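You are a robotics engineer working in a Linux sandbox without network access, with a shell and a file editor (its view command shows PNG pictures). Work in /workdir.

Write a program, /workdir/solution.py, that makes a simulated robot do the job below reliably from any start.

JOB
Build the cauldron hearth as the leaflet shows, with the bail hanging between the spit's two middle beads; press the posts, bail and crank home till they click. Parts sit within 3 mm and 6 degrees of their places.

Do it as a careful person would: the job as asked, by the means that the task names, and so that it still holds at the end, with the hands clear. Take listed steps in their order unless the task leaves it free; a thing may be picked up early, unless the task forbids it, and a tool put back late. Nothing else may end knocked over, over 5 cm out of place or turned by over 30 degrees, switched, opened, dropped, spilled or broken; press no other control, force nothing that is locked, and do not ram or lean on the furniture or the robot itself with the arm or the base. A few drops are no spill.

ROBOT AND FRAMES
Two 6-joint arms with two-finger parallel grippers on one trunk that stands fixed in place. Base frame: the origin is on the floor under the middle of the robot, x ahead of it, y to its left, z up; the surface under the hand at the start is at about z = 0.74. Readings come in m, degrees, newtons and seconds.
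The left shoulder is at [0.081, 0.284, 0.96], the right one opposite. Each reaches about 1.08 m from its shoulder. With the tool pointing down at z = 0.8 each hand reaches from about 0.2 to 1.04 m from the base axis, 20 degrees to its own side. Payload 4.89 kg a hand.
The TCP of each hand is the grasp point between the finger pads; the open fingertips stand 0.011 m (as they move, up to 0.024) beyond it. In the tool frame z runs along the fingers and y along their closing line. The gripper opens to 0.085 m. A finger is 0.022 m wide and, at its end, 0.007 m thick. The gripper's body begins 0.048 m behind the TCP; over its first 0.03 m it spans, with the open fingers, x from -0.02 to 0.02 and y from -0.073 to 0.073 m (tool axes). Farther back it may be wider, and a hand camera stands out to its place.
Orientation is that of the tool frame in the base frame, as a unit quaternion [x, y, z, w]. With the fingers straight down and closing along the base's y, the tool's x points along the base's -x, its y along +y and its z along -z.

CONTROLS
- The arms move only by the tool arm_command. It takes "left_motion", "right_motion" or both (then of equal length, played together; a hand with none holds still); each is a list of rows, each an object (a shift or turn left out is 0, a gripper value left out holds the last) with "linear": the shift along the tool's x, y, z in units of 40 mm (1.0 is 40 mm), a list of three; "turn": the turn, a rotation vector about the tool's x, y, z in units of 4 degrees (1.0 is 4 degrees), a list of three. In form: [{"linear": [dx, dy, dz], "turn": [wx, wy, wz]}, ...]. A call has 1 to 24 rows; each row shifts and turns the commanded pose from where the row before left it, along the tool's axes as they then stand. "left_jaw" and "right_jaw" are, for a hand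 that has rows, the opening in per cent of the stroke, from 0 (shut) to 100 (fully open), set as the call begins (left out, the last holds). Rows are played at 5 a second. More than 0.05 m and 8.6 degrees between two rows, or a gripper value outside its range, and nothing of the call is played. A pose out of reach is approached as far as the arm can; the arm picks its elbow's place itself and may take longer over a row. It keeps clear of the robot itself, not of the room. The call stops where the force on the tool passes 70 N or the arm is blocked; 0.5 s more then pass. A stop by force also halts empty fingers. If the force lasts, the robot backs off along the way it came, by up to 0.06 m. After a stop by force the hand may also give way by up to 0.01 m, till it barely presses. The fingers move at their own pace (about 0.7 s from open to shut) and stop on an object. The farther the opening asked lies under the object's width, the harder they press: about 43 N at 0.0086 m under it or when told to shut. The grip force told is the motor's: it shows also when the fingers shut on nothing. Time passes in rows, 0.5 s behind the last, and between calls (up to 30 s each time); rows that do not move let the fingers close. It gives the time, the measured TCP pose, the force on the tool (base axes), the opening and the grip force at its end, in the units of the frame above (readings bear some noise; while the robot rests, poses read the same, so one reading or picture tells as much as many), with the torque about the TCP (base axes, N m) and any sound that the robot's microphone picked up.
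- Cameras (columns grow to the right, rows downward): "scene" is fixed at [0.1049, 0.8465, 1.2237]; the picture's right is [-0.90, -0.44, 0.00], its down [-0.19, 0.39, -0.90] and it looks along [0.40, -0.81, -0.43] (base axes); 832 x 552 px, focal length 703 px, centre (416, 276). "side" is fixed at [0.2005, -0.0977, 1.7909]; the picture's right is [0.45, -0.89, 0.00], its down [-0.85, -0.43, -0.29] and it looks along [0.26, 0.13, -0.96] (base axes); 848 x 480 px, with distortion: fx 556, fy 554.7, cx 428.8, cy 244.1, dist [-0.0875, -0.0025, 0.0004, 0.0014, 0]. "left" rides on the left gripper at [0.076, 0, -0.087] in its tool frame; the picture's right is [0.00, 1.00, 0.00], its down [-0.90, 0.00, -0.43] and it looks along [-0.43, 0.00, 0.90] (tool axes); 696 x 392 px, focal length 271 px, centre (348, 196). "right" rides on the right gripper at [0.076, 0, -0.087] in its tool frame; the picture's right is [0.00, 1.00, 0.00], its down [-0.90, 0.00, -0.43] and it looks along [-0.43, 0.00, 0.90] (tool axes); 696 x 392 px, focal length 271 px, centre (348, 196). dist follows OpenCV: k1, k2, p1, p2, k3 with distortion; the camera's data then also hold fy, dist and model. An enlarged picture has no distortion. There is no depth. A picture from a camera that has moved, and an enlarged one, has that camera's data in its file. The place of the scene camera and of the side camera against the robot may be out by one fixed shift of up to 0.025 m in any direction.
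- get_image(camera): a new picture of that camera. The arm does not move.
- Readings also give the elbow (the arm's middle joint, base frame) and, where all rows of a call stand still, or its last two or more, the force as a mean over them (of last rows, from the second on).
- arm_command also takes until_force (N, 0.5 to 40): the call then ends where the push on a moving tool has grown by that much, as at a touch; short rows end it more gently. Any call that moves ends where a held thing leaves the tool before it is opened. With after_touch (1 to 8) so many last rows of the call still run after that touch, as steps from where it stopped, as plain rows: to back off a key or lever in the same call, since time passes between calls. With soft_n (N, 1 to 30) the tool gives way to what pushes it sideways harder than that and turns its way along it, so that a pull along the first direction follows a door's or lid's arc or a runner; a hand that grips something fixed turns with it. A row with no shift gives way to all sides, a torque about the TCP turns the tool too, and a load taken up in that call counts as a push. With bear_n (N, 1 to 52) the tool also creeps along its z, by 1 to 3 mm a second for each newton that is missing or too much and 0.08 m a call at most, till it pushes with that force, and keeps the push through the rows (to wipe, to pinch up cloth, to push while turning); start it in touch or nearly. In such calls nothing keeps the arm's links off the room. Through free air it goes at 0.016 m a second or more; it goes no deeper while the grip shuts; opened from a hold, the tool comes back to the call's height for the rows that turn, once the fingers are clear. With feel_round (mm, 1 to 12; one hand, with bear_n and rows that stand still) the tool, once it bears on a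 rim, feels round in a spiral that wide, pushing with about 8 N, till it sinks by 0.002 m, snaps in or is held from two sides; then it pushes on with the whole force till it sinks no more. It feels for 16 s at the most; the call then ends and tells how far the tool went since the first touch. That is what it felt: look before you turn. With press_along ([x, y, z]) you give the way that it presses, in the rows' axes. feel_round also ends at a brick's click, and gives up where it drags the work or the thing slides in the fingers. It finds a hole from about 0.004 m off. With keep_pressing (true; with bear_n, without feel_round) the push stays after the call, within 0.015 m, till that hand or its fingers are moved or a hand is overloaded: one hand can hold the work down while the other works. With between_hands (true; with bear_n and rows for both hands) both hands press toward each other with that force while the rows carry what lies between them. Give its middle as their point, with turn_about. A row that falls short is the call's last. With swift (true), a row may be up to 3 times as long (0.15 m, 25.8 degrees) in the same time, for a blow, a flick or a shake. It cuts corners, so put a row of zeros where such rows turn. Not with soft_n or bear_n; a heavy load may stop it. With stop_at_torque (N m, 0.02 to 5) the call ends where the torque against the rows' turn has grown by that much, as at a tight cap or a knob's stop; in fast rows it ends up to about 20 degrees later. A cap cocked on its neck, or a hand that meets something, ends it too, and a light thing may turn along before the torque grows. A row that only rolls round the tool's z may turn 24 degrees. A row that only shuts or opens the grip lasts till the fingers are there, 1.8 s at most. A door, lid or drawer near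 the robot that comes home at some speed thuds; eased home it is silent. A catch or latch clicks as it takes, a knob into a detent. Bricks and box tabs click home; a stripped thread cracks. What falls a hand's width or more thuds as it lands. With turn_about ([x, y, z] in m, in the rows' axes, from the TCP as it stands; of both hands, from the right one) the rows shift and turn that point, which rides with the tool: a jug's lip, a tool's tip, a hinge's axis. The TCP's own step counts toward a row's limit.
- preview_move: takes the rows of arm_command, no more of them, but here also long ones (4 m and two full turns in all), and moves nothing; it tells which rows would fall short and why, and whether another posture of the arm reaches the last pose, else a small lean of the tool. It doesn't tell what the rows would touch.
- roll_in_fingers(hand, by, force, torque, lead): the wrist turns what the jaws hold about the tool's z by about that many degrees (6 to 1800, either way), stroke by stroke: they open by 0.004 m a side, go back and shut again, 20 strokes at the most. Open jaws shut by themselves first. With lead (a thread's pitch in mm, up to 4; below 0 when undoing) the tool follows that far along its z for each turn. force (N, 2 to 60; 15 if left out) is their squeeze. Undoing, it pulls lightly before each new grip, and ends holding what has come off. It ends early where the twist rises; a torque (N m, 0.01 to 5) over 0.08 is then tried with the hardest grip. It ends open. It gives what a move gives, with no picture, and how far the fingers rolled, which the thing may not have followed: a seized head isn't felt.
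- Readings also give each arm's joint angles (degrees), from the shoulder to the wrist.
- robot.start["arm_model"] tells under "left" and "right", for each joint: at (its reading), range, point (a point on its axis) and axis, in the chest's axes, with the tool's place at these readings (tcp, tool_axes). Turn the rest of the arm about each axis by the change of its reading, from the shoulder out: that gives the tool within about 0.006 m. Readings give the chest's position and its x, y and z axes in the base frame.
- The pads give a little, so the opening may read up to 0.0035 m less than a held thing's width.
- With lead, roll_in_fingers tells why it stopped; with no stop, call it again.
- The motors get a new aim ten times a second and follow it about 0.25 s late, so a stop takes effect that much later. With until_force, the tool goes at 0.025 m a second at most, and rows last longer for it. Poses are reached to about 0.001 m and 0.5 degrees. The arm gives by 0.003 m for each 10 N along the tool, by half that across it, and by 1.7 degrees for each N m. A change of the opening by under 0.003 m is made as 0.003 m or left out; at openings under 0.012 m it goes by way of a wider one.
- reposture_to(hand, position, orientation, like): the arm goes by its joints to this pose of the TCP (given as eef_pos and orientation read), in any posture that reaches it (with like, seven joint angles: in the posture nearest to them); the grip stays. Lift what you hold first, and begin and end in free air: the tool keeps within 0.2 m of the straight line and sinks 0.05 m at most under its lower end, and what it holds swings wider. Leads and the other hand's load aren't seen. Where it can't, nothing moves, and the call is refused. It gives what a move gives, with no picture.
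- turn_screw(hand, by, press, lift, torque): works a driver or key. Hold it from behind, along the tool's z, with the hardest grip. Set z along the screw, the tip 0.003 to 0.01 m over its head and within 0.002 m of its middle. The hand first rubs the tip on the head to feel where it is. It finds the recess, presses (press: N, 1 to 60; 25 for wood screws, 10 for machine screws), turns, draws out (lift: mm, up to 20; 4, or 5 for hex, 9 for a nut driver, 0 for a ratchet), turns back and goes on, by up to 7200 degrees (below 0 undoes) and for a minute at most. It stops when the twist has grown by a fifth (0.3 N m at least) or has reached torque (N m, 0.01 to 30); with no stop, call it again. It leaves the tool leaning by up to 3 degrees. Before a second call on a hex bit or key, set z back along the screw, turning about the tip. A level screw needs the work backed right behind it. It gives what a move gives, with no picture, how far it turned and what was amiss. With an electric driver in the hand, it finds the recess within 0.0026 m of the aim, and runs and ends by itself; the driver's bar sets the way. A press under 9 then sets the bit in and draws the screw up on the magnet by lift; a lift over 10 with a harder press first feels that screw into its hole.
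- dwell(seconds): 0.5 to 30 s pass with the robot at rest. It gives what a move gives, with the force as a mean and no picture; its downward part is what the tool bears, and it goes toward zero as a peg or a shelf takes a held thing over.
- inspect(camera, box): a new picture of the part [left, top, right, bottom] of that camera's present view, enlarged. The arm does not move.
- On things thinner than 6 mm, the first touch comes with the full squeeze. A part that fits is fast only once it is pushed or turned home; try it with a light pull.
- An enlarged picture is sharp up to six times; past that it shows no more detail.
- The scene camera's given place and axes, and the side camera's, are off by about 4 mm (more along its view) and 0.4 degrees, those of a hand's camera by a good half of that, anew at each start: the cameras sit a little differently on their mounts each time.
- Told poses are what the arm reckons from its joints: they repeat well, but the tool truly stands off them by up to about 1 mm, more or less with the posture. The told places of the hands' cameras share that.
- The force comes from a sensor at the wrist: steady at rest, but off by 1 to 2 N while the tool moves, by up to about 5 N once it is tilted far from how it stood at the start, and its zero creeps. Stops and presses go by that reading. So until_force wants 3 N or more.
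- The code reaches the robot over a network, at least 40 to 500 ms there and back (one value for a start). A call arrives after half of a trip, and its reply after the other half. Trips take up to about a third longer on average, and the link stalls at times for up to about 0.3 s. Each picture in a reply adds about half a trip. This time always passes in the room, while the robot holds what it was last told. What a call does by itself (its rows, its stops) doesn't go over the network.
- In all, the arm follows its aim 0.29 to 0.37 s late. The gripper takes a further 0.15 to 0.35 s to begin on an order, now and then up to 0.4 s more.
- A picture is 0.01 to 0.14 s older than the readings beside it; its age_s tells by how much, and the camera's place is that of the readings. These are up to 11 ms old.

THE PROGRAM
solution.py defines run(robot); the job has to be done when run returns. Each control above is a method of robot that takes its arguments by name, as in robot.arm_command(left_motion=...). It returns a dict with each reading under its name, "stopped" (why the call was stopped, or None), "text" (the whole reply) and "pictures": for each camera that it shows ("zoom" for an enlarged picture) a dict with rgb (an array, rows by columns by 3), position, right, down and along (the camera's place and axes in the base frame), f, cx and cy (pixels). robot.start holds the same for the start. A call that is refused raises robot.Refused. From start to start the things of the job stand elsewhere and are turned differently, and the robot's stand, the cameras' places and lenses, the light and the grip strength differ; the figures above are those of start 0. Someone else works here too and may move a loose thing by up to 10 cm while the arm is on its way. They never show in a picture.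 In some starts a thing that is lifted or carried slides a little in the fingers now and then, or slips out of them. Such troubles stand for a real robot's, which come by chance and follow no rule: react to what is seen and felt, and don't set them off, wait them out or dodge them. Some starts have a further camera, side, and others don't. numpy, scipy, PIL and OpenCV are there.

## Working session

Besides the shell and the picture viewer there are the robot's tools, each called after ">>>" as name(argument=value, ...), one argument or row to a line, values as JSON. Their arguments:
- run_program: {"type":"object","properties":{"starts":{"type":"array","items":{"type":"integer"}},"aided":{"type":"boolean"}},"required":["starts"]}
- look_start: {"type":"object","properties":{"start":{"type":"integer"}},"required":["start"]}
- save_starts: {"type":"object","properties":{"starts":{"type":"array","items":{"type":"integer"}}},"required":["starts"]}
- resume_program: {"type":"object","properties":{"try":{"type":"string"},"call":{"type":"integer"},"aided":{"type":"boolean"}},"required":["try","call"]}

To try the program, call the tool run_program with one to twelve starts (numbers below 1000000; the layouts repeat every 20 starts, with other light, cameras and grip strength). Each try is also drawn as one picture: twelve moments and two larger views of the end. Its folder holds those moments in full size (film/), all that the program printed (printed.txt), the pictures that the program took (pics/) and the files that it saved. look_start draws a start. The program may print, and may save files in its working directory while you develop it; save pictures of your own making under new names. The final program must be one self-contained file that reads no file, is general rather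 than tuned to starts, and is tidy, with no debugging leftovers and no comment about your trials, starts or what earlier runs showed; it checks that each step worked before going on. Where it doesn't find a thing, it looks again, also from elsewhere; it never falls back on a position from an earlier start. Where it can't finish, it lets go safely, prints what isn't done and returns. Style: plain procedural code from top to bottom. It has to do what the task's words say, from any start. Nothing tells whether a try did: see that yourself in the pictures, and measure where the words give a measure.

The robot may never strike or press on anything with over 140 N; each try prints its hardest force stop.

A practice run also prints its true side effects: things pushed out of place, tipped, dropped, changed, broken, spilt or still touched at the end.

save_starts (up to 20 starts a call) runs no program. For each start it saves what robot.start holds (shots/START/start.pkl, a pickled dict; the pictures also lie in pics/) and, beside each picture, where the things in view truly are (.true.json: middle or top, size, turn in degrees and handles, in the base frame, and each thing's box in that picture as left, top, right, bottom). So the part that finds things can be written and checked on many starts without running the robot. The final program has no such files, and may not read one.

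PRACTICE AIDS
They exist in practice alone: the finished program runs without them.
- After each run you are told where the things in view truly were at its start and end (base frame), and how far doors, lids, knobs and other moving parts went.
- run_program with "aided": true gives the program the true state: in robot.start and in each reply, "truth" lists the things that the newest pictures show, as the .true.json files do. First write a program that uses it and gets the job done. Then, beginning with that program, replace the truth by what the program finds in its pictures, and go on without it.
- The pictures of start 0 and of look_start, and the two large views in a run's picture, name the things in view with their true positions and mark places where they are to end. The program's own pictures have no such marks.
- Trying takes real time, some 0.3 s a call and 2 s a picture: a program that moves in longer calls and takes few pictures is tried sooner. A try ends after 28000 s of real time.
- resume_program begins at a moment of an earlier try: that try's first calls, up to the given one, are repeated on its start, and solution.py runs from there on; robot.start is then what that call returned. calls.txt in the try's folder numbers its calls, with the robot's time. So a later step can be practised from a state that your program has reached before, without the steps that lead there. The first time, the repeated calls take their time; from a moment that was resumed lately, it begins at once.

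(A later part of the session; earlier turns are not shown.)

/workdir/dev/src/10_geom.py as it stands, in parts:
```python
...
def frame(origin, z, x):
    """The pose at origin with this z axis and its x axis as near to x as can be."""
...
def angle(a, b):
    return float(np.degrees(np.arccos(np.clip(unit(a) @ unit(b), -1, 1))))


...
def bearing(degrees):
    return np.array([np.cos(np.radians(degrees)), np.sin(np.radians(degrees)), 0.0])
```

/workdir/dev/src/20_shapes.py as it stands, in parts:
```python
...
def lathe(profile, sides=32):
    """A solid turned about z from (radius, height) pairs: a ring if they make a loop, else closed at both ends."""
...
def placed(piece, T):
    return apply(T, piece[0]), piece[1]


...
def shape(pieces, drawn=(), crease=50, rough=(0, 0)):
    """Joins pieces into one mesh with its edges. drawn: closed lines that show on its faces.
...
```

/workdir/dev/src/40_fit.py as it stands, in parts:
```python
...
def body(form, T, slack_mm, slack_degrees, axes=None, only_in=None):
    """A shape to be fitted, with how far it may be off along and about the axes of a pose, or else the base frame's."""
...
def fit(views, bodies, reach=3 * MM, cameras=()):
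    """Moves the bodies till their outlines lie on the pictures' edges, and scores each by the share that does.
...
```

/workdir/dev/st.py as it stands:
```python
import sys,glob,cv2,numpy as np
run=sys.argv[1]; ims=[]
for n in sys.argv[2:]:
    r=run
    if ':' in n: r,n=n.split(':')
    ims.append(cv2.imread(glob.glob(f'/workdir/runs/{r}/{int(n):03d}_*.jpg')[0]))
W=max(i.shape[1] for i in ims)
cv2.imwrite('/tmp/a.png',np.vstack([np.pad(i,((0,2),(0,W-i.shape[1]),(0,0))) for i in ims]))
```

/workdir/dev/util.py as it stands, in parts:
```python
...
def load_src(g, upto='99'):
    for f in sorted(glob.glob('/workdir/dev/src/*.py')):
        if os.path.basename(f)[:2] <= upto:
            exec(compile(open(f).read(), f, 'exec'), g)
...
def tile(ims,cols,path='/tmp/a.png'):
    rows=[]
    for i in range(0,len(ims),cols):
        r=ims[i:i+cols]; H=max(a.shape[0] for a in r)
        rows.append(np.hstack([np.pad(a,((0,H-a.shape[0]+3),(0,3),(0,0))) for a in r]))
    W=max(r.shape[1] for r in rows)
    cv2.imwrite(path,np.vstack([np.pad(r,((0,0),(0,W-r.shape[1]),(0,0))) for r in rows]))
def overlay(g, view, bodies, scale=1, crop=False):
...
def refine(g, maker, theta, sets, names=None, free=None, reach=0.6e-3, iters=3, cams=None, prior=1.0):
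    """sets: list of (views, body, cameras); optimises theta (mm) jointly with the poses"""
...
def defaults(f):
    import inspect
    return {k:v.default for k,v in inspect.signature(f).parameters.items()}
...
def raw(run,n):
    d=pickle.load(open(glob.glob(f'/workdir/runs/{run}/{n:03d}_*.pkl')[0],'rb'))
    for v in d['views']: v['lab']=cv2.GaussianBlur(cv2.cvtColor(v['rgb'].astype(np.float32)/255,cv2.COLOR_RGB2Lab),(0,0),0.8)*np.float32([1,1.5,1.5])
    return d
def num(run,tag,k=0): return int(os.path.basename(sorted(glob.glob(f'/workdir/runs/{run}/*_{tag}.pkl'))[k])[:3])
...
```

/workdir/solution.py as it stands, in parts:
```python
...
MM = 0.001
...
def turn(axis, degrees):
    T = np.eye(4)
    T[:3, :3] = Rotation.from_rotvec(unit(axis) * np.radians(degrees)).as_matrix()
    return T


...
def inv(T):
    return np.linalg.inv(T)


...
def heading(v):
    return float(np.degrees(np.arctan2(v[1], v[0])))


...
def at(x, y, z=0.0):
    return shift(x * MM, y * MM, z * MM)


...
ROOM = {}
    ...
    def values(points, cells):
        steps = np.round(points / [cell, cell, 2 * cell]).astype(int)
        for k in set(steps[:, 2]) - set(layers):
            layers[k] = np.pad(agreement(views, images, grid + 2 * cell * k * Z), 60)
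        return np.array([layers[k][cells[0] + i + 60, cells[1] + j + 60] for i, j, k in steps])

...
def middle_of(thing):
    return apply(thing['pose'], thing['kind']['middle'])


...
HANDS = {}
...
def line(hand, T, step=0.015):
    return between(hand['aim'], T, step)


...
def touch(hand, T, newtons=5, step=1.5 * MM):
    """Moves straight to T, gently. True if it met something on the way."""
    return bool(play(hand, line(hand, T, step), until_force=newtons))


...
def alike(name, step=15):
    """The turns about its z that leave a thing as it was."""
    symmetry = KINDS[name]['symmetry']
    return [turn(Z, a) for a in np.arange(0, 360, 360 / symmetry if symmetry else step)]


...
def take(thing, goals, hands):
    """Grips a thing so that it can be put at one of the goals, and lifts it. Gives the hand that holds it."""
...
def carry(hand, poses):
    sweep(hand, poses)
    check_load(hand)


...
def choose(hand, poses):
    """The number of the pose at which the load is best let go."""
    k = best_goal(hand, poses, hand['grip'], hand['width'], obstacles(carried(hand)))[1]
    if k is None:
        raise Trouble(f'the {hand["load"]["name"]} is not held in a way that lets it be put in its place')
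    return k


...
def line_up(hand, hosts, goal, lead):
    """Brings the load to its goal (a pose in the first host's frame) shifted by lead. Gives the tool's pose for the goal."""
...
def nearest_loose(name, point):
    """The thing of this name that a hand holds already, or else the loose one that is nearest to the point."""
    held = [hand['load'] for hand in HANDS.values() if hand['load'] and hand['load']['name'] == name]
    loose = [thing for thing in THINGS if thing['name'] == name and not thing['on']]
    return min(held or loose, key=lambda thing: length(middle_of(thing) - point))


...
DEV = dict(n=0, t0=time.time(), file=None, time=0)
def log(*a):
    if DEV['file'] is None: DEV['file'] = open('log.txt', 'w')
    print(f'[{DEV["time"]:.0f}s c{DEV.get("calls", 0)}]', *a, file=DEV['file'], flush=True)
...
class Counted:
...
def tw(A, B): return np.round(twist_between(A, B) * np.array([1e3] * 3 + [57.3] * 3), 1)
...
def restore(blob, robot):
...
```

>>> run_program(
  starts=[2,3,7,9],
)

```text
start 2: the program ran to its end; ended at 344 s after 177 calls; force stops 0; side effects: none; picture: runs/014_start2/film.png
truly, at the start (base frame, m): hearth base middle [0.608, 0.068, 0.757], turned -93.0 degrees; fire light middle [0.552, 0.231, 0.762], turned -93.0 degrees; hearth stone middle [0.616, 0.218, 0.753], turned 76.0 degrees; hearth stone middle [0.443, 0.463, 0.747], turned 88.0 degrees; hearth stone middle [0.426, 0.314, 0.751], turned -66.0 degrees; hearth stone middle [0.749, 0.357, 0.753], turned 160.0 degrees; hearth stone middle [0.796, 0.334, 0.753], turned -116.0 degrees; small pumpkin middle [0.571, 0.338, 0.758], turned 23.0 degrees; small pumpkin middle [0.382, 0.266, 0.752], turned 125.0 degrees; toy broom middle [0.695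, 0.288, 0.792], turned -93.0 degrees; headstone middle [0.698, 0.353, 0.771], turned -93.0 degrees; lugged cauldron middle [0.569, -0.106, 0.769], turned -3.0 degrees; potion plug middle [0.706, -0.26, 0.77], turned 132.0 degrees; beaded spit middle [0.473, 0.063, 0.762], turned 177.0 degrees; big spit gear middle [0.402, -0.034, 0.749], turned 66.0 degrees; little spit gear middle [0.509, 0.072, 0.751], turned 47.0 degrees
truly, at the end (base frame, m): hearth base middle [0.608, 0.068, 0.757], turned -93.0 degrees; fire light middle [0.552, 0.231, 0.762], turned -93.0 degrees; hearth stone middle [0.616, 0.219, 0.753], turned 76.0 degrees; hearth stone middle [0.443, 0.463, 0.747], turned 88.0 degrees; hearth stone middle [0.426, 0.314, 0.751], turned -66.0 degrees; hearth stone middle [0.749, 0.357, 0.753], turned 160.0 degrees; hearth stone middle [0.796, 0.334, 0.753], turned -116.0 degrees; small pumpkin middle [0.571, 0.338, 0.758], turned 23.0 degrees; small pumpkin middle [0.382, 0.266, 0.752], turned 125.0 degrees; toy broom middle [0.695, 0.289, 0.792], turned -93.0 degrees; headstone middle [0.698, 0.353, 0.771], turned -93.0 degrees; lugged cauldron middle [0.571, -0.105, 0.769], turned -3.0 degrees; potion plug middle [0.571, -0.105, 0.782], turned 148.0 degrees; beaded spit middle [0.473, 0.063, 0.762], turned 177.0 degrees; big spit gear middle [0.403, -0.034, 0.749], turned 66.0 degrees; little spit gear middle [0.509, 0.072, 0.751], turned 47.0 degrees
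^^^^^^^^^^^^^^^^^^^^^^^^^^^^^^^^^^^^^^^^^^
  File "solution.py", line 1540, in fit_in
    raise Trouble(f'the {name} does not sit in its place')
<run_path>.Trouble: the bail does not sit in its place

start 3: the program ran to its end; ended at 292 s after 155 calls; force stops 0; side effects: spit kit brew is still touched; picture: runs/014_start3/film.png
truly, at the start (base frame, m): hearth base middle [0.603, -0.16, 0.757], turned -90.0 degrees; fire light middle [0.534, 0.107, 0.762], turned -158.0 degrees; hearth stone middle [0.492, 0.169, 0.753], turned 143.0 degrees; hearth stone middle [0.624, -0.022, 0.753], turned 162.0 degrees; hearth stone middle [0.385, 0.179, 0.747], turned -172.0 degrees; hearth stone middle [0.731, 0.203, 0.752], turned -100.0 degrees; hearth stone middle [0.425, 0.055, 0.753], turned -29.0 degrees; small pumpkin middle [0.599, 0.164, 0.758], turned -170.0 degrees; small pumpkin middle [0.671, 0.205, 0.757], turned -119.0 degrees; toy broom middle [0.68, 0.065, 0.792], turned -90.0 degrees; headstone middle [0.68, 0.13, 0.771], turned -90.0 degrees; lugged cauldron middle [0.562, -0.322, 0.769], turned 90.0 degrees; potion plug middle [0.424, -0.249, 0.77], turned 179.0 degrees; beaded spit middle [0.468, -0.171, 0.762], turned 180.0 degrees; big spit gear middle [0.548, -0.522, 0.75], turned 94.0 degrees; little spit gear middle [0.435, -0.501, 0.751], turned 173.0 degrees
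truly, at the end (base frame, m): hearth base middle [0.604, -0.16, 0.757], turned -90.0 degrees; fire light middle [0.534, 0.107, 0.762], turned -158.0 degrees; hearth stone middle [0.492, 0.169, 0.753], turned 143.0 degrees; hearth stone middle [0.624, -0.022, 0.753], turned 162.0 degrees; hearth stone middle [0.385, 0.179, 0.747], turned -172.0 degrees; hearth stone middle [0.731, 0.203, 0.752], turned -100.0 degrees; hearth stone middle [0.425, 0.055, 0.753], turned -29.0 degrees; small pumpkin middle [0.599, 0.164, 0.758], turned -170.0 degrees; small pumpkin middle [0.671, 0.205, 0.757], turned -118.0 degrees; toy broom middle [0.68, 0.065, 0.792], turned -90.0 degrees; headstone middle [0.68, 0.13, 0.771], turned -90.0 degrees; lugged cauldron middle [0.563, -0.321, 0.769], turned 90.0 degrees; potion plug middle [0.564, -0.321, 0.799], turned 172.0 degrees; beaded spit middle [0.468, -0.171, 0.762], turned 180.0 degrees; big spit gear middle [0.548, -0.522, 0.75], turned 94.0 degrees; little spit gear middle [0.435, -0.501, 0.751], turned 173.0 degrees
^^^^^^^^^^^^^^^^^^^^^^^^^^^^^^^^^^^^^^^^^^
  File "solution.py", line 1540, in fit_in
    raise Trouble(f'the {name} does not sit in its place')
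<run_path>.Trouble: the plug does not sit in its place

start 7: the program ran to its end; ended at 418 s after 176 calls; force stops 0; side effects: none; picture: runs/014_start7/film.png
truly, at the start (base frame, m): hearth base middle [0.431, -0.063, 0.757], turned -89.0 degrees; fire light middle [0.242, 0.301, 0.76], turned 91.0 degrees; hearth stone middle [0.467, 0.21, 0.753], turned -153.0 degrees; hearth stone middle [0.337, 0.237, 0.753], turned 86.0 degrees; hearth stone middle [0.269, 0.118, 0.753], turned -170.0 degrees; hearth stone middle [0.461, 0.111, 0.753], turned 159.0 degrees; hearth stone middle [0.282, 0.047, 0.753], turned -146.0 degrees; small pumpkin middle [0.547, 0.274, 0.758], turned 39.0 degrees; small pumpkin middle [0.388, 0.266, 0.758], turned -91.0 degrees; toy broom middle [0.501, 0.164, 0.792], turned -89.0 degrees; headstone middle [0.499, 0.229, 0.771], turned -89.0 degrees; lugged cauldron middle [0.384, -0.227, 0.769], turned 143.0 degrees; potion plug middle [0.248, -0.148, 0.77], turned -74.0 degrees; beaded spit middle [0.297, -0.078, 0.762], turned -179.0 degrees; big spit gear middle [0.294, -0.382, 0.751], turned -144.0 degrees; little spit gear middle [0.362, -0.418, 0.751], turned -95.0 degrees
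truly, at the end (base frame, m): hearth base middle [0.432, -0.063, 0.757], turned -89.0 degrees; fire light middle [0.242, 0.302, 0.76], turned 90.0 degrees; hearth stone middle [0.467, 0.21, 0.753], turned -153.0 degrees; hearth stone middle [0.337, 0.237, 0.753], turned 86.0 degrees; hearth stone middle [0.269, 0.118, 0.753], turned -170.0 degrees; hearth stone middle [0.461, 0.111, 0.753], turned 159.0 degrees; hearth stone middle [0.282, 0.047, 0.753], turned -146.0 degrees; small pumpkin middle [0.547, 0.274, 0.758], turned 39.0 degrees; small pumpkin middle [0.388, 0.266, 0.758], turned -91.0 degrees; toy broom middle [0.501, 0.164, 0.792], turned -89.0 degrees; headstone middle [0.499, 0.229, 0.771], turned -89.0 degrees; lugged cauldron middle [0.385, -0.228, 0.769], turned 145.0 degrees; potion plug middle [0.386, -0.227, 0.786], turned -87.0 degrees; beaded spit middle [0.297, -0.078, 0.762], turned -179.0 degrees; big spit gear middle [0.294, -0.383, 0.751], turned -144.0 degrees; little spit gear middle [0.363, -0.418, 0.751], turned -95.0 degrees
^^^^^^^^^^^^^^^^^^^^^^^^^^^^^^^^^^^^^^^^^^
  File "solution.py", line 1540, in fit_in
    raise Trouble(f'the {name} does not sit in its place')
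<run_path>.Trouble: the plug does not sit in its place

start 9: the program ran to its end; ended at 359 s after 163 calls; force stops 0; side effects: none; picture: runs/014_start9/film.png
truly, at the start (base frame, m): hearth base middle [0.48, 0.043, 0.757], turned -90.0 degrees; fire light middle [0.577, 0.412, 0.76], turned 44.0 degrees; hearth stone middle [0.292, 0.162, 0.753], turned 50.0 degrees; hearth stone middle [0.497, 0.349, 0.753], turned -143.0 degrees; hearth stone middle [0.319, 0.24, 0.753], turned 137.0 degrees; hearth stone middle [0.512, 0.4, 0.753], turned -106.0 degrees; hearth stone middle [0.456, 0.407, 0.752], turned -94.0 degrees; small pumpkin middle [0.38, 0.417, 0.752], turned 104.0 degrees; small pumpkin middle [0.455, 0.176, 0.758], turned 144.0 degrees; toy broom middle [0.555, 0.268, 0.792], turned -90.0 degrees; headstone middle [0.555, 0.333, 0.771], turned -90.0 degrees; lugged cauldron middle [0.369, -0.131, 0.769], turned -162.0 degrees; potion plug middle [0.402, -0.287, 0.77], turned -74.0 degrees; beaded spit middle [0.345, 0.031, 0.762], turned 180.0 degrees; big spit gear middle [0.28, -0.164, 0.749], turned -21.0 degrees; little spit gear middle [0.51, -0.289, 0.751], turned -21.0 degrees
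truly, at the end (base frame, m): hearth base middle [0.48, 0.043, 0.757], turned -90.0 degrees; fire light middle [0.577, 0.412, 0.76], turned 44.0 degrees; hearth stone middle [0.292, 0.162, 0.753], turned 50.0 degrees; hearth stone middle [0.497, 0.349, 0.753], turned -143.0 degrees; hearth stone middle [0.319, 0.24, 0.753], turned 137.0 degrees; hearth stone middle [0.512, 0.4, 0.753], turned -106.0 degrees; hearth stone middle [0.456, 0.407, 0.752], turned -94.0 degrees; small pumpkin middle [0.38, 0.417, 0.752], turned 104.0 degrees; small pumpkin middle [0.455, 0.176, 0.758], turned 144.0 degrees; toy broom middle [0.555, 0.268, 0.792], turned -90.0 degrees; headstone middle [0.555, 0.333, 0.771], turned -90.0 degrees; lugged cauldron middle [0.369, -0.13, 0.769], turned -163.0 degrees; potion plug middle [0.37, -0.13, 0.797], turned -53.0 degrees; beaded spit middle [0.345, 0.031, 0.762], turned 180.0 degrees; big spit gear middle [0.28, -0.164, 0.749], turned -21.0 degrees; little spit gear middle [0.51, -0.289, 0.751], turned -21.0 degrees
^^^^^^^^^^^^^^^^^^^^^^^^^^^^^^^^^^^^^^^^^^
  File "solution.py", line 1540, in fit_in
    raise Trouble(f'the {name} does not sit in its place')
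<run_path>.Trouble: the plug does not sit in its place
```

```bash
cd /workdir; for s in 2 3 7 9; do echo == $s; sed -n '/CHECKPOINT posts/,/Traceback/p' runs/014_start$s/log.txt | grep -v "refit\|closed\|grip " | cut -c1-170; done; grep -h "bear\|pressed\|\] in " runs/014_start*/log.txt | head -0
```

```text
== 2
[225s c109] CHECKPOINT posts
[251s c124] measure_ plug [0.89 0.69] [0.62 0.7 ] part [-0.2  1.1 -0.4  1.   0.2  1.2] host [ 0.5  0.8 -0.1  0.2 -0.  -0. ]
[256s c128] measure_ plug [0.9  0.68] [0.61 0.62] part [ 0.1 -0.1  0.3  0.   0.  -0.5] host [ 0.1  0.1 -0.1  0.3 -0.   0.2]
[266s c131] in [ 0.4  0.  -1.2 -0.1  0.2 -0.3] [ 0.6 -0.9  0.5]
[268s c132] bear 10 [ 0.7  0.2 -1.3 -0.1  0.2 -0.3] [-1.26 -1.55  8.81] 
[270s c133] bear 15 [ 0.6  0.2 -1.4 -0.  -0.  -0.3] [-0.62 -1.27 13.8 ] 
[272s c134] bear 20 [ 0.9  0.3 -1.4 -0.  -0.  -0.3] [-1.68 -1.71 19.44] 
[274s c135] bear 30 [ 1.6  0.4 -2.9 -0.  -0.1 -0.3] [-3.44 -2.49 27.74] 
[278s c139] sits_ plug [0.87 0.76] [0.74 0.69] part [ 1.3  0.  -1.6 -0.2 -0.   1.1] host [ 0.7  0.1 -0.1  0.2  0.   0.3]
[278s c139] SITS plug [ 0.5 -0.  -1.6 -0.3 -0.   0.9]
[306s c155] measure_ bail [0.8  0.92] [0.65 0.68] part [ 1.3 -0.2  1.4  0.1 -0.  -0.1] host [ 0.  -0.2  0.   0.1  0.   0. ]
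[309s c158] measure_ bail [0.78 0.93] [0.65 0.66] part [ 0.3  0.8 -0.5 -0.2 -0.2  0.8] host [ 0.2  0.3 -0.1  0.1 -0.1  0.1]
[314s c160]    SOUND heard: snap / stopped in row 9 (right hand): touch ['stopped', 'text', 'time_s', 'heard', 'stopped in row 9 (right hand)', 'pictures']
[314s c160] in [ 0.3 -0.   3.1 -0.1 -0.1  0. ] [ 0.9 -0.9 -0.5]
[318s c164] sits_ bail [0.85 0.92] [0.7 0.7] part [ 0.  -0.6  2.5  0.   0.  -0.7] host [ 0.1 -0.5 -0.   0.1  0.1 -0.6]
[318s c164] SITS bail [-0.1  0.   2.5 -0.1 -0.1 -0.1]
[328s c167] pressed 30 [ 1.7  0.6  2.   0.1 -0.5 -0. ] [-2.21 -1.56 23.65]
[330s c170] sits_ bail [0.89 0.92] [0.68 0.68] part [ 0.3 -0.   2.6 -0.  -0.1 -0. ] host [0.3 0.1 0.1 0.1 0.1 0.2]
[330s c170] SITS bail [-0.  -0.   2.5 -0.2 -0.1 -0.2]
[341s c174] pressed 50 [ 2.8  1.4  1.7 -0.  -1.  -0.2] [-3.28 -2.58 35.46]
[343s c177] sits_ bail [0.89 0.92] [0.68 0.69] part [ 0.5  0.2  2.6 -0.  -0.  -0.2] host [ 0.5  0.2  0.1  0.1  0.1 -0. ]
[343s c177] SITS bail [-0.   0.   2.5 -0.1 -0.1 -0.2]
[343s c177] Traceback (most recent call last):
== 3
[221s c110] CHECKPOINT posts
[246s c126] measure_ plug [0.87 0.72] [0.61 0.65] part [-0.  -0.5  0.  -0.2  0.1  1.7] host [ 0.4 -0.1 -0.1  0.1 -0.   0.1]
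[249s c129] measure_ plug [0.87 0.7 ] [0.62 0.64] part [ 0.2  0.3 -0.2  0.1 -0.1  1.4] host [ 0.1  0.2 -0.4  0.2 -0.   0. ]
[254s c131] in [ 0.3 -0.4 30.9 -0.  -0.4 -0.2] [-0.2 -0.1  1.3]
[256s c132] bear 10 [ 0.7 -0.4 30.7 -0.  -0.4 -0.2] [-1.48 -0.31  8.95] 
[258s c133] bear 15 [ 0.8 -0.1 27.6 -0.  -0.5 -0.2] [-0.81 -0.92 11.41] 
[260s c134] bear 20 [ 0.9 -0.3 27.1  0.1 -0.5 -0.2] [-1.02  0.06 18.66] 
[262s c135] bear 30 [ 2.  -0.2 22.7 -0.1 -0.9 -0.2] [-0.38 -0.63 24.11] 
[266s c139] sits_ plug [0.32 0.21] [0.55 0.51] part [-0.4  1.8 -0.8  2.9  5.  -1. ] host [-0.  -0.1 -0.1  0.1  0.1 -0.4]
[266s c139] SITS plug None
[277s c144] pressed 30 [ 1.5  0.1 22.2 -0.2 -0.3 -0.2] [-1.95 -0.83 22.95]
[278s c147] sits_ plug [0.37 0.2 ] [0.59 0.53] part [-1.5  1.9 -1.5  2.6  6.4  0.9] host [ 0.2  0.1  0.3  0.1 -0.9  0.5]
[278s c147] SITS plug None
[290s c152] pressed 50 [ 2.7 -0.5 19.  -0.1 -0.8 -0.2] [-3.38 -1.28 33.96]
[291s c155] sits_ plug [0.34 0.33] [0.59 0.52] part [ 0.4  1.4 -4.9 -0.4  2.6  1.2] host [ 0.3  0.4 -0.  -0.1 -0.2  0.4]
[291s c155] SITS plug None
[291s c155] Traceback (most recent call last):
== 7
[322s c128] CHECKPOINT posts
[354s c144] measure_ plug [0.87 0.78] [0.63 0.69] part [-0.3  0.1 -0.5  0.1  0.2 -3.2] host [ 0.   0.4  0.1  0.1  0.1 -0.4]
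[362s c149] measure_ plug [0.88 0.61] [0.62 0.66] part [ 0.  -0.2 -0.1 -0.1 -0.1 -3.5] host [ 0.   0.1 -0.   0.2  0.1  0.1]
[372s c153] in [ 0.7 -0.3 30.9 -0.2 -0.2 -0. ] [0.5 0.7 1.2]
[374s c154] bear 10 [ 1.  -0.1 30.9 -0.3 -0.2 -0. ] [-1.26  0.58  8.49] 
[377s c155] bear 15 [ 1.  -0.1 28.2 -0.1 -0.3 -0. ] [-0.87  0.95 12.29] 
[379s c156] bear 20 [ 1.3  0.  27.  -0.2 -0.3 -0. ] [-1.56  0.26 17.89] 
[381s c157] bear 30 [ 2.5  0.1 21.1 -0.1 -0.4 -0. ] [-0.66  0.43 22.17] 
[386s c161] sits_ plug [0.26 0.17] [0.57 0.59] part [ 2.8  1.  -1.   1.9 -4.1 -0.3] host [ 0.1 -0.1  0.9  0.2  0.1  0.1]
[386s c161] SITS plug None
[402s c167] pressed 30 [ 1.4 -0.  17.8  0.2 -0.4 -0.1] [-1.64  0.84 20.89]
[404s c170] sits_ plug [0.32 0.17] [0.63 0.59] part [ 1.7  0.8 -2.4  0.6 -0.9 -0.4] host [ 0.2 -0.1  0.3  0.2  0.1  0. ]
[404s c170] SITS plug None
[414s c173] pressed 50 [-0.3  0.   3.8  0.2 -0.1 -0. ] [-4.39  0.73 24.41]
[416s c176] sits_ plug [0.87 0.74] [0.77 0.68] part [ 0.7 -0.8  2.9 -2.   2.8 -1.1] host [ 1.4 -0.1  0.1  0.1  0.1  1.8]
[416s c176] SITS plug [-0.7 -0.7  2.8 -2.2  2.7 -2.9]
[416s c176] Traceback (most recent call last):
== 9
[268s c114] CHECKPOINT posts
[299s c130] measure_ plug [0.88 0.73] [0.65 0.71] part [ 0.1  0.3 -1.1  0.4 -0.1  0.8] host [ 0.8  0.3 -0.2  0.3  0.1  0.2]
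[306s c135] measure_ plug [0.87 0.65] [0.64 0.69] part [ 0.1 -0.1  0.2  0.  -0.   0.9] host [-0.1 -0.1 -0.3  0.3  0.1  0. ]
[312s c137] in [-0.   0.  30.9 -0.1 -0.3  0.3] [0.9 0.4 1.6]
[314s c138] bear 10 [ 0.2  0.2 30.4 -0.1 -0.2  0.3] [-0.55 -0.18  9.38] 
[317s c139] bear 15 [ 0.5  0.5 27.5 -0.2 -0.2 -0.2] [ 0.19  0.   11.31] 
[319s c140] bear 20 [ 0.9  0.8 27.3 -0.2 -0.2 -0.2] [-0.58 -0.62 18.54] 
[321s c141] bear 30 [ 1.8  0.8 22.2 -0.1 -0.4 -0.2] [ 0.63 -0.37 24.13] 
[325s c145] sits_ plug [0.28 0.24] [0.6  0.57] part [-0.9  3.1 -2.4  5.1  1.8  1. ] host [-0.3  0.4  0.4  0.3  0.2 -0.9]
[325s c145] SITS plug None
[340s c151] pressed 30 [ 2.   0.5 21.6  0.1 -0.5 -0.1] [-1.02 -0.06 23.41]
[341s c154] sits_ plug [0.31 0.23] [0.66 0.59] part [-3.3 -0.1  0.6 -0.2  2.1  0.5] host [ 0.1 -0.1  0.7  0.9 -1.8 -0.3]
[341s c154] SITS plug None
[356s c160] pressed 50 [ 1.7  1.  15.1  0.5 -0.7  0.1] [-1.86 -1.54 32.62]
[357s c163] sits_ plug [0.43 0.19] [0.65 0.61] part [ 0.2 -1.3  0.2 -3.  -0.2 -1. ] host [0.2 0.2 0.  0.3 0.2 0.1]
[357s c163] SITS plug None
[357s c163] Traceback (most recent call last):
```

```bash
cd /workdir && ls runs/014_start2/*plug*.jpg runs/014_start3/*plug*.jpg | tr '\n' ' '; python3 - <<'E'
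import cv2,glob,numpy as np
f=[sorted(glob.glob('runs/014_start2/*measure_plug.jpg'))[1],sorted(glob.glob('runs/014_start3/*measure_plug.jpg'))[1],sorted(glob.glob('runs/014_start3/*sits_plug.jpg'))[0],sorted(glob.glob('runs/014_start3/*sits_plug.jpg'))[2]]
cv2.imwrite('/tmp/a.png',np.vstack([cv2.imread(x) for x in f]))
E
```

```text
runs/014_start2/009_refit_plug.jpg runs/014_start2/010_measure_plug.jpg runs/014_start2/011_measure_plug.jpg runs/014_start2/012_sits_plug.jpg runs/014_start3/009_refit_plug.jpg runs/014_start3/010_measure_plug.jpg runs/014_start3/011_measure_plug.jpg runs/014_start3/012_sits_plug.jpg runs/014_start3/013_sits_plug.jpg runs/014_start3/014_sits_plug.jpg 
```

View /tmp/a.png

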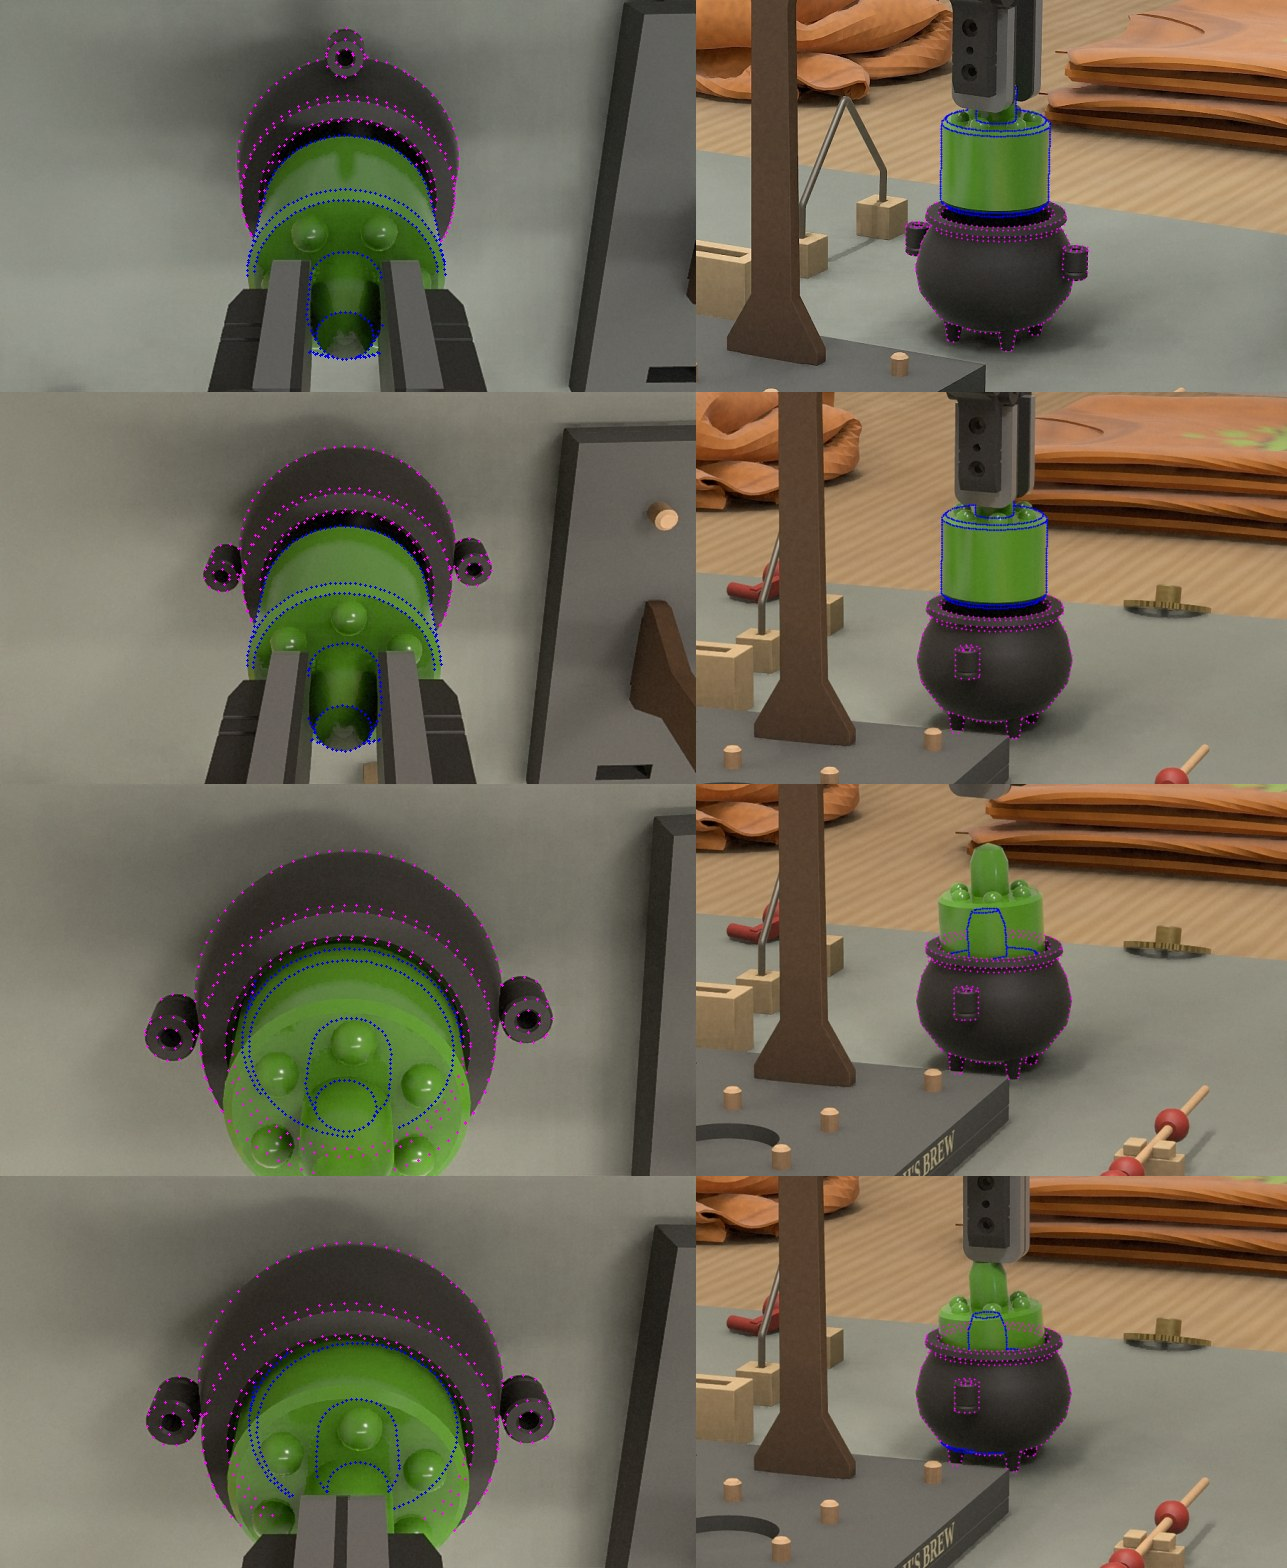

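```bash
cd /workdir/dev && cat > mkr <<'E'
#!/bin/bash
# mkr RUN TAG main.py : build with the state blob embedded
cd /workdir/dev
python3 - "$1" "$2" > /tmp/blob.py <<'P'
import sys,zlib,base64
b=open(f'/workdir/runs/{sys.argv[1]}/state_{sys.argv[2]}.pkl','rb').read()
print('BLOB = '+repr(base64.b64encode(zlib.compress(b,9)).decode()))
P
./mk /tmp/blob.py $3; grep "CHECKPOINT $2\$" ../runs/$1/log.txt; ls -la ../solution.py | cut -c20-45
E
chmod +x mkr; cat > e8.py <<'E'
def run(robot):
    DEV['raw'] = True
    restore(BLOB, Counted(robot))
    try:
        B = ROOM['base']
        C, plug = (nearest_loose(n, middle_of(B)) for n in ('cauldron', 'plug'))
        goals = [at(0, 0, 11) @ spin for spin in alike('plug')]
        hand = take(plug, [C['pose'] @ goal for goal in goals], list(HANDS.values()))
        goal = goals[choose(hand, [C['pose'] @ goal for goal in goals])]
        for a in range(0, 34, 3):
            T = line_up(hand, [C], goal @ turn(Z, a), 39 * MM * Z)
            touch(hand, at(0, 0, 15) @ T, 4)
            log('SPIN', a, round(heading((inv(C['pose']) @ T)[:3, 0]), 1), tw(T, hand['pose']), hand['force'])
            carry(hand, line(hand, at(0, 0, 40) @ T))
    except Exception:
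        log(traceback.format_exc()); print(traceback.format_exc()[-200:])
E
./mkr 014_start3 posts e8.py; sed -n '108,112p' ../runs/014_start3/calls.txt | cut -c1-100
```

```text
1715 ../solution.py
[221s c110] CHECKPOINT posts
agent 129284 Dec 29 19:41 
108 220.6 s arm_command
109 220.8 s inspect
110 221.0 s inspect
111 225.3 s arm_command
112 225.4 s inspect
```

>>> resume_program(
  try="014_start3",
  call=110,
)

```text
start 3: the program ran to its end; ended at 263 s after 28 calls; force stops 0; side effects: spit kit brew is still touched; picture: runs/015_start3/film.png
truly, at the start (base frame, m): hearth base middle [0.603, -0.16, 0.757], turned -90.0 degrees; fire light middle [0.534, 0.107, 0.762], turned -158.0 degrees; hearth stone middle [0.492, 0.169, 0.753], turned 143.0 degrees; hearth stone middle [0.624, -0.022, 0.753], turned 162.0 degrees; hearth stone middle [0.385, 0.179, 0.747], turned -172.0 degrees; hearth stone middle [0.731, 0.203, 0.752], turned -100.0 degrees; hearth stone middle [0.425, 0.055, 0.753], turned -29.0 degrees; small pumpkin middle [0.599, 0.164, 0.758], turned -170.0 degrees; small pumpkin middle [0.671, 0.205, 0.757], turned -119.0 degrees; toy broom middle [0.68, 0.065, 0.792], turned -90.0 degrees; headstone middle [0.68, 0.13, 0.771], turned -90.0 degrees; lugged cauldron middle [0.562, -0.322, 0.769], turned 90.0 degrees; potion plug middle [0.424, -0.249, 0.77], turned 179.0 degrees; beaded spit middle [0.468, -0.171, 0.762], turned 180.0 degrees; big spit gear middle [0.548, -0.522, 0.75], turned 94.0 degrees; little spit gear middle [0.435, -0.501, 0.751], turned 173.0 degrees
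truly, at the end (base frame, m): hearth base middle [0.603, -0.16, 0.757], turned -90.0 degrees; fire light middle [0.534, 0.107, 0.762], turned -158.0 degrees; hearth stone middle [0.492, 0.169, 0.753], turned 143.0 degrees; hearth stone middle [0.624, -0.022, 0.753], turned 162.0 degrees; hearth stone middle [0.385, 0.179, 0.747], turned -172.0 degrees; hearth stone middle [0.731, 0.203, 0.752], turned -100.0 degrees; hearth stone middle [0.425, 0.055, 0.753], turned -29.0 degrees; small pumpkin middle [0.599, 0.164, 0.758], turned -170.0 degrees; small pumpkin middle [0.671, 0.205, 0.757], turned -118.0 degrees; toy broom middle [0.68, 0.065, 0.792], turned -90.0 degrees; headstone middle [0.68, 0.13, 0.771], turned -90.0 degrees; lugged cauldron middle [0.562, -0.322, 0.788], turned 93.0 degrees; potion plug middle [0.562, -0.322, 0.833], turned 177.0 degrees; beaded spit middle [0.468, -0.171, 0.762], turned 180.0 degrees; big spit gear middle [0.548, -0.522, 0.75], turned 94.0 degrees; little spit gear middle [0.435, -0.501, 0.751], turned 173.0 degrees
^^^^^^^^^^^^^^^^^^^^^^^^^^^^^^^^^^^^^^^^^
  File "solution.py", line 1438, in compare
    raise Trouble(f'the {host["name"]} is not where it was')
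<run_path>.Trouble: the cauldron is not where it was
```

```bash
cd /workdir; cut -c1-170 runs/015_start3/log.txt | grep -v "^  "| head -20; python3 dev/st.py 015_start3 4
```

```text
[227s c114] refit plug 0.81 0.5 moved [ 0.672 -0.061 -1.535] tilt 0.3 1
[233s c117] grip plug right cost 1.64 tilt 0 [ 0.424 -0.249  0.806]
[240s c121] closed 0.0139 [-0.06 -0.16  0.52] [-0.002 -0.184  0.08 ]
[248s c127] measure_ plug [0.87 0.72] [0.58 0.65] part [-0.2 -0.   0.8  0.6  0.2  1.5] host [ 0.5 -0.1 -0.2  0.1 -0.   0.1]
[251s c130] measure_ plug [0.86 0.71] [0.6  0.63] part [ 0.1  0.5 -0.   0.1 -0.   1.5] host [-0.   0.2 -0.2  0.2 -0.   0. ]
[256s c132] SPIN 0 87.0 [-0.2 -0.2 32.1  0.1  0.2 -0. ] [ 0.2 -0.5  1.6]
[262s c138] measure_ plug [0.84 0.66] [0.19 0.07] part [ 0.3  0.2 -0.5  0.  -0.1 -0.4] host [ 5.1  1.2  2.8 -0.   1.  -4.7]
[262s c138] Traceback (most recent call last):
<run_path>.Trouble: the cauldron is not where it was
```

View /tmp/a.png

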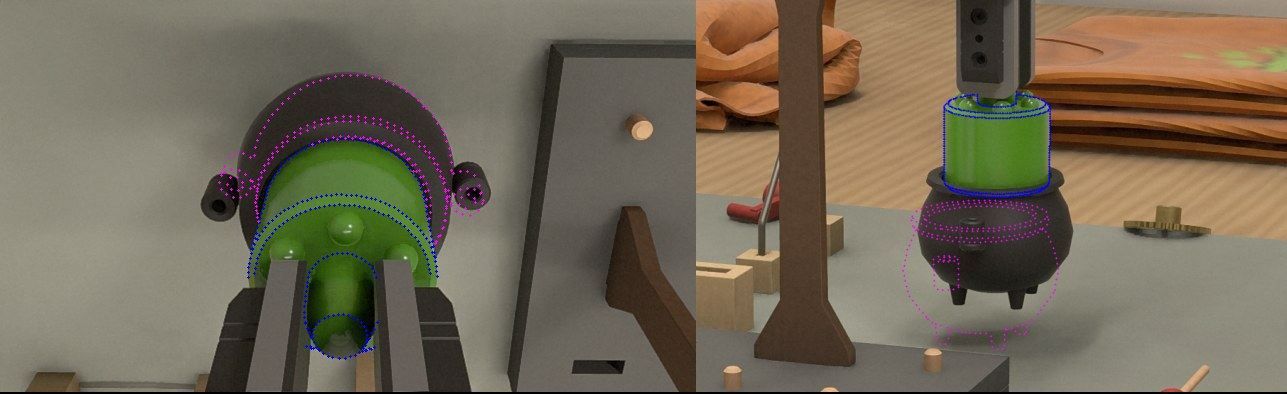

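```bash
cd /workdir/dev && cat > t8.py <<'E'
from util import *
load_src(globals()); G=globals()
def plug(R=13.5,r=3.2,z=31.6,rr=19.45,h=31.1):
    a=np.radians(np.arange(0,90,22.5))
    bub=lathe(list(zip(r*np.cos(a),z+r*np.sin(a))),16)
    return shape([lathe([(18, 0), (rr, 1.5), (rr, h-1.5), (18, h), (7.05, h+.1), (7.05, 42), (5, 48.2)])]+[placed(bub,turn(Z,b)@at(R,0)) for b in range(0,360,60)],crease=35)
sets=[];ims=[]
for run,yaw in (('014_start2',132),('014_start3',179),('014_start7',-74),('014_start9',-74)):
    d=raw(run,num(run,'refit_plug')); V=d['views']; T=d['poses'][0]
    T=frame(T[:3,3],T[:3,2],bearing(yaw))
    out=[]
    for a in range(0,60,10):
        b=body(plug(),T@turn(Z,a),0.5,[0.5,0.5,10]); fit(V,[b],2e-3); out.append((round(b['score'],3),round((heading(b['pose'][:3,0])-yaw)%60,1),b))
    print(run,[o[:2] for o in out]); b=max(out,key=lambda o:o[0])[2]; sets.append((V,b,[]))
refine(G,plug,defaults(plug),sets,reach=0.8e-3)
tile([overlay(G,V[0],[b],1,True) for V,b,_ in sets],4)
E
OMP_NUM_THREADS=1 python3 t8.py
```

```text
014_start2 [(0.731, 59.6), (0.73, 0.6), (0.64, 24.7), (0.647, 30.0), (0.634, 34.8), (0.717, 58.6)]
014_start3 [(0.749, 59.6), (0.735, 1.1), (0.652, 25.1), (0.647, 30.2), (0.635, 39.0), (0.747, 59.3)]
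014_start7 [(0.768, 59.2), (0.753, 0.6), (0.668, 27.7), (0.675, 29.8), (0.656, 34.1), (0.777, 58.8)]
014_start9 [(0.779, 59.9), (0.778, 0.7), (0.679, 24.2), (0.672, 28.8), (0.675, 35.8), (0.782, 59.4)]
{'R': '13.25±0.03', 'r': '3.20±0.02', 'z': '31.03±0.09', 'rr': '19.35±0.02', 'h': '31.07±0.07'}
  score [0.74 0.74] [ 0.7064 -0.2601  0.7458]
  score [0.74 0.78] [ 0.4239 -0.2487  0.7447]
  score [0.74 0.81] [ 0.2473 -0.1478  0.7451]
  score [0.79 0.76] [ 0.4023 -0.2869  0.7462]
```

View /tmp/a.png

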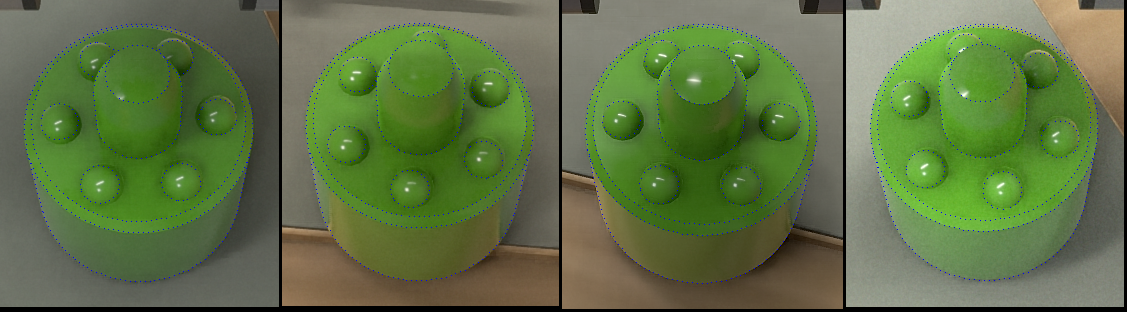

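```bash
cd /workdir/dev && cat > t9.py <<'E'
from util import *
load_src(globals()); G=globals()
def plug(R=13.25,r=3.2,z=31.03,rr=19.4,h=31.1):
    a=np.radians(np.arange(0,90,22.5))
    bub=lathe(list(zip(r*np.cos(a),z+r*np.sin(a))),16)
    return shape([lathe([(18, 0), (rr, 1.5), (rr, h-1.5), (18, h), (7.05, h+.1), (7.05, 42), (5, 48.2)])]+[placed(bub,turn(Z,b)@at(R,0)) for b in range(0,360,60)],crease=35)
for run in ('014_start2','014_start3','014_start7','014_start9','013_start2','013_start5','013_start6','015_start3'):
    d=raw(run,num(run,'measure_plug',1)); V=d['views']; T,C=d['poses']
    out=[]
    for a in range(0,60,10):
        b=body(plug(),T@turn(Z,a),0.5,[0.5,0.5,10]); fit(V,[b],2e-3); out.append((round(b['score'],3),round(heading((inv(C)@b['pose'])[:3,0])%60,1)))
    out.sort(reverse=True)
    print(run,out[:4],'mod30',round((out[0][1]+15)%30-15,1),'offset',np.round((inv(C)@T)[:2,3]*1e3,1),'tilt',round(angle(T[:3,2],C[:3,2]),1))
E
OMP_NUM_THREADS=1 python3 t9.py
```

```text
014_start2 [(0.776, 31.6), (0.775, 31.9), (0.774, 29.9), (0.719, 60.0)] mod30 1.6 offset [ 0.9 -0.1] tilt 0.3
014_start3 [(0.759, 24.1), (0.75, 23.4), (0.722, 18.9), (0.702, 39.6)] mod30 -5.9 offset [-0.4 -0.6] tilt 0.5
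014_start7 [(0.736, 7.2), (0.734, 6.7), (0.726, 8.1), (0.66, 32.2)] mod30 7.2 offset [-0.1  0.4] tilt 0.2
014_start9 [(0.757, 51.6), (0.738, 49.8), (0.693, 0.6), (0.679, 22.5)] mod30 -8.4 offset [0.6 0.4] tilt 0.2
013_start2 [(0.778, 24.7), (0.775, 22.4), (0.726, 34.2), (0.723, 13.4)] mod30 -5.3 offset [0.5 0.4] tilt 0.2
013_start5 [(0.733, 39.5), (0.727, 39.5), (0.673, 24.5), (0.667, 53.7)] mod30 9.5 offset [-0.   0.2] tilt 0.5
013_start6 [(0.753, 48.3), (0.75, 48.3), (0.742, 51.3), (0.674, 21.0)] mod30 -11.7 offset [-0.4 -0.2] tilt 0.3
015_start3 [(0.762, 24.4), (0.753, 24.1), (0.714, 56.2), (0.704, 43.0)] mod30 -5.6 offset [ 0.6 -0.6] tilt 0.3
```

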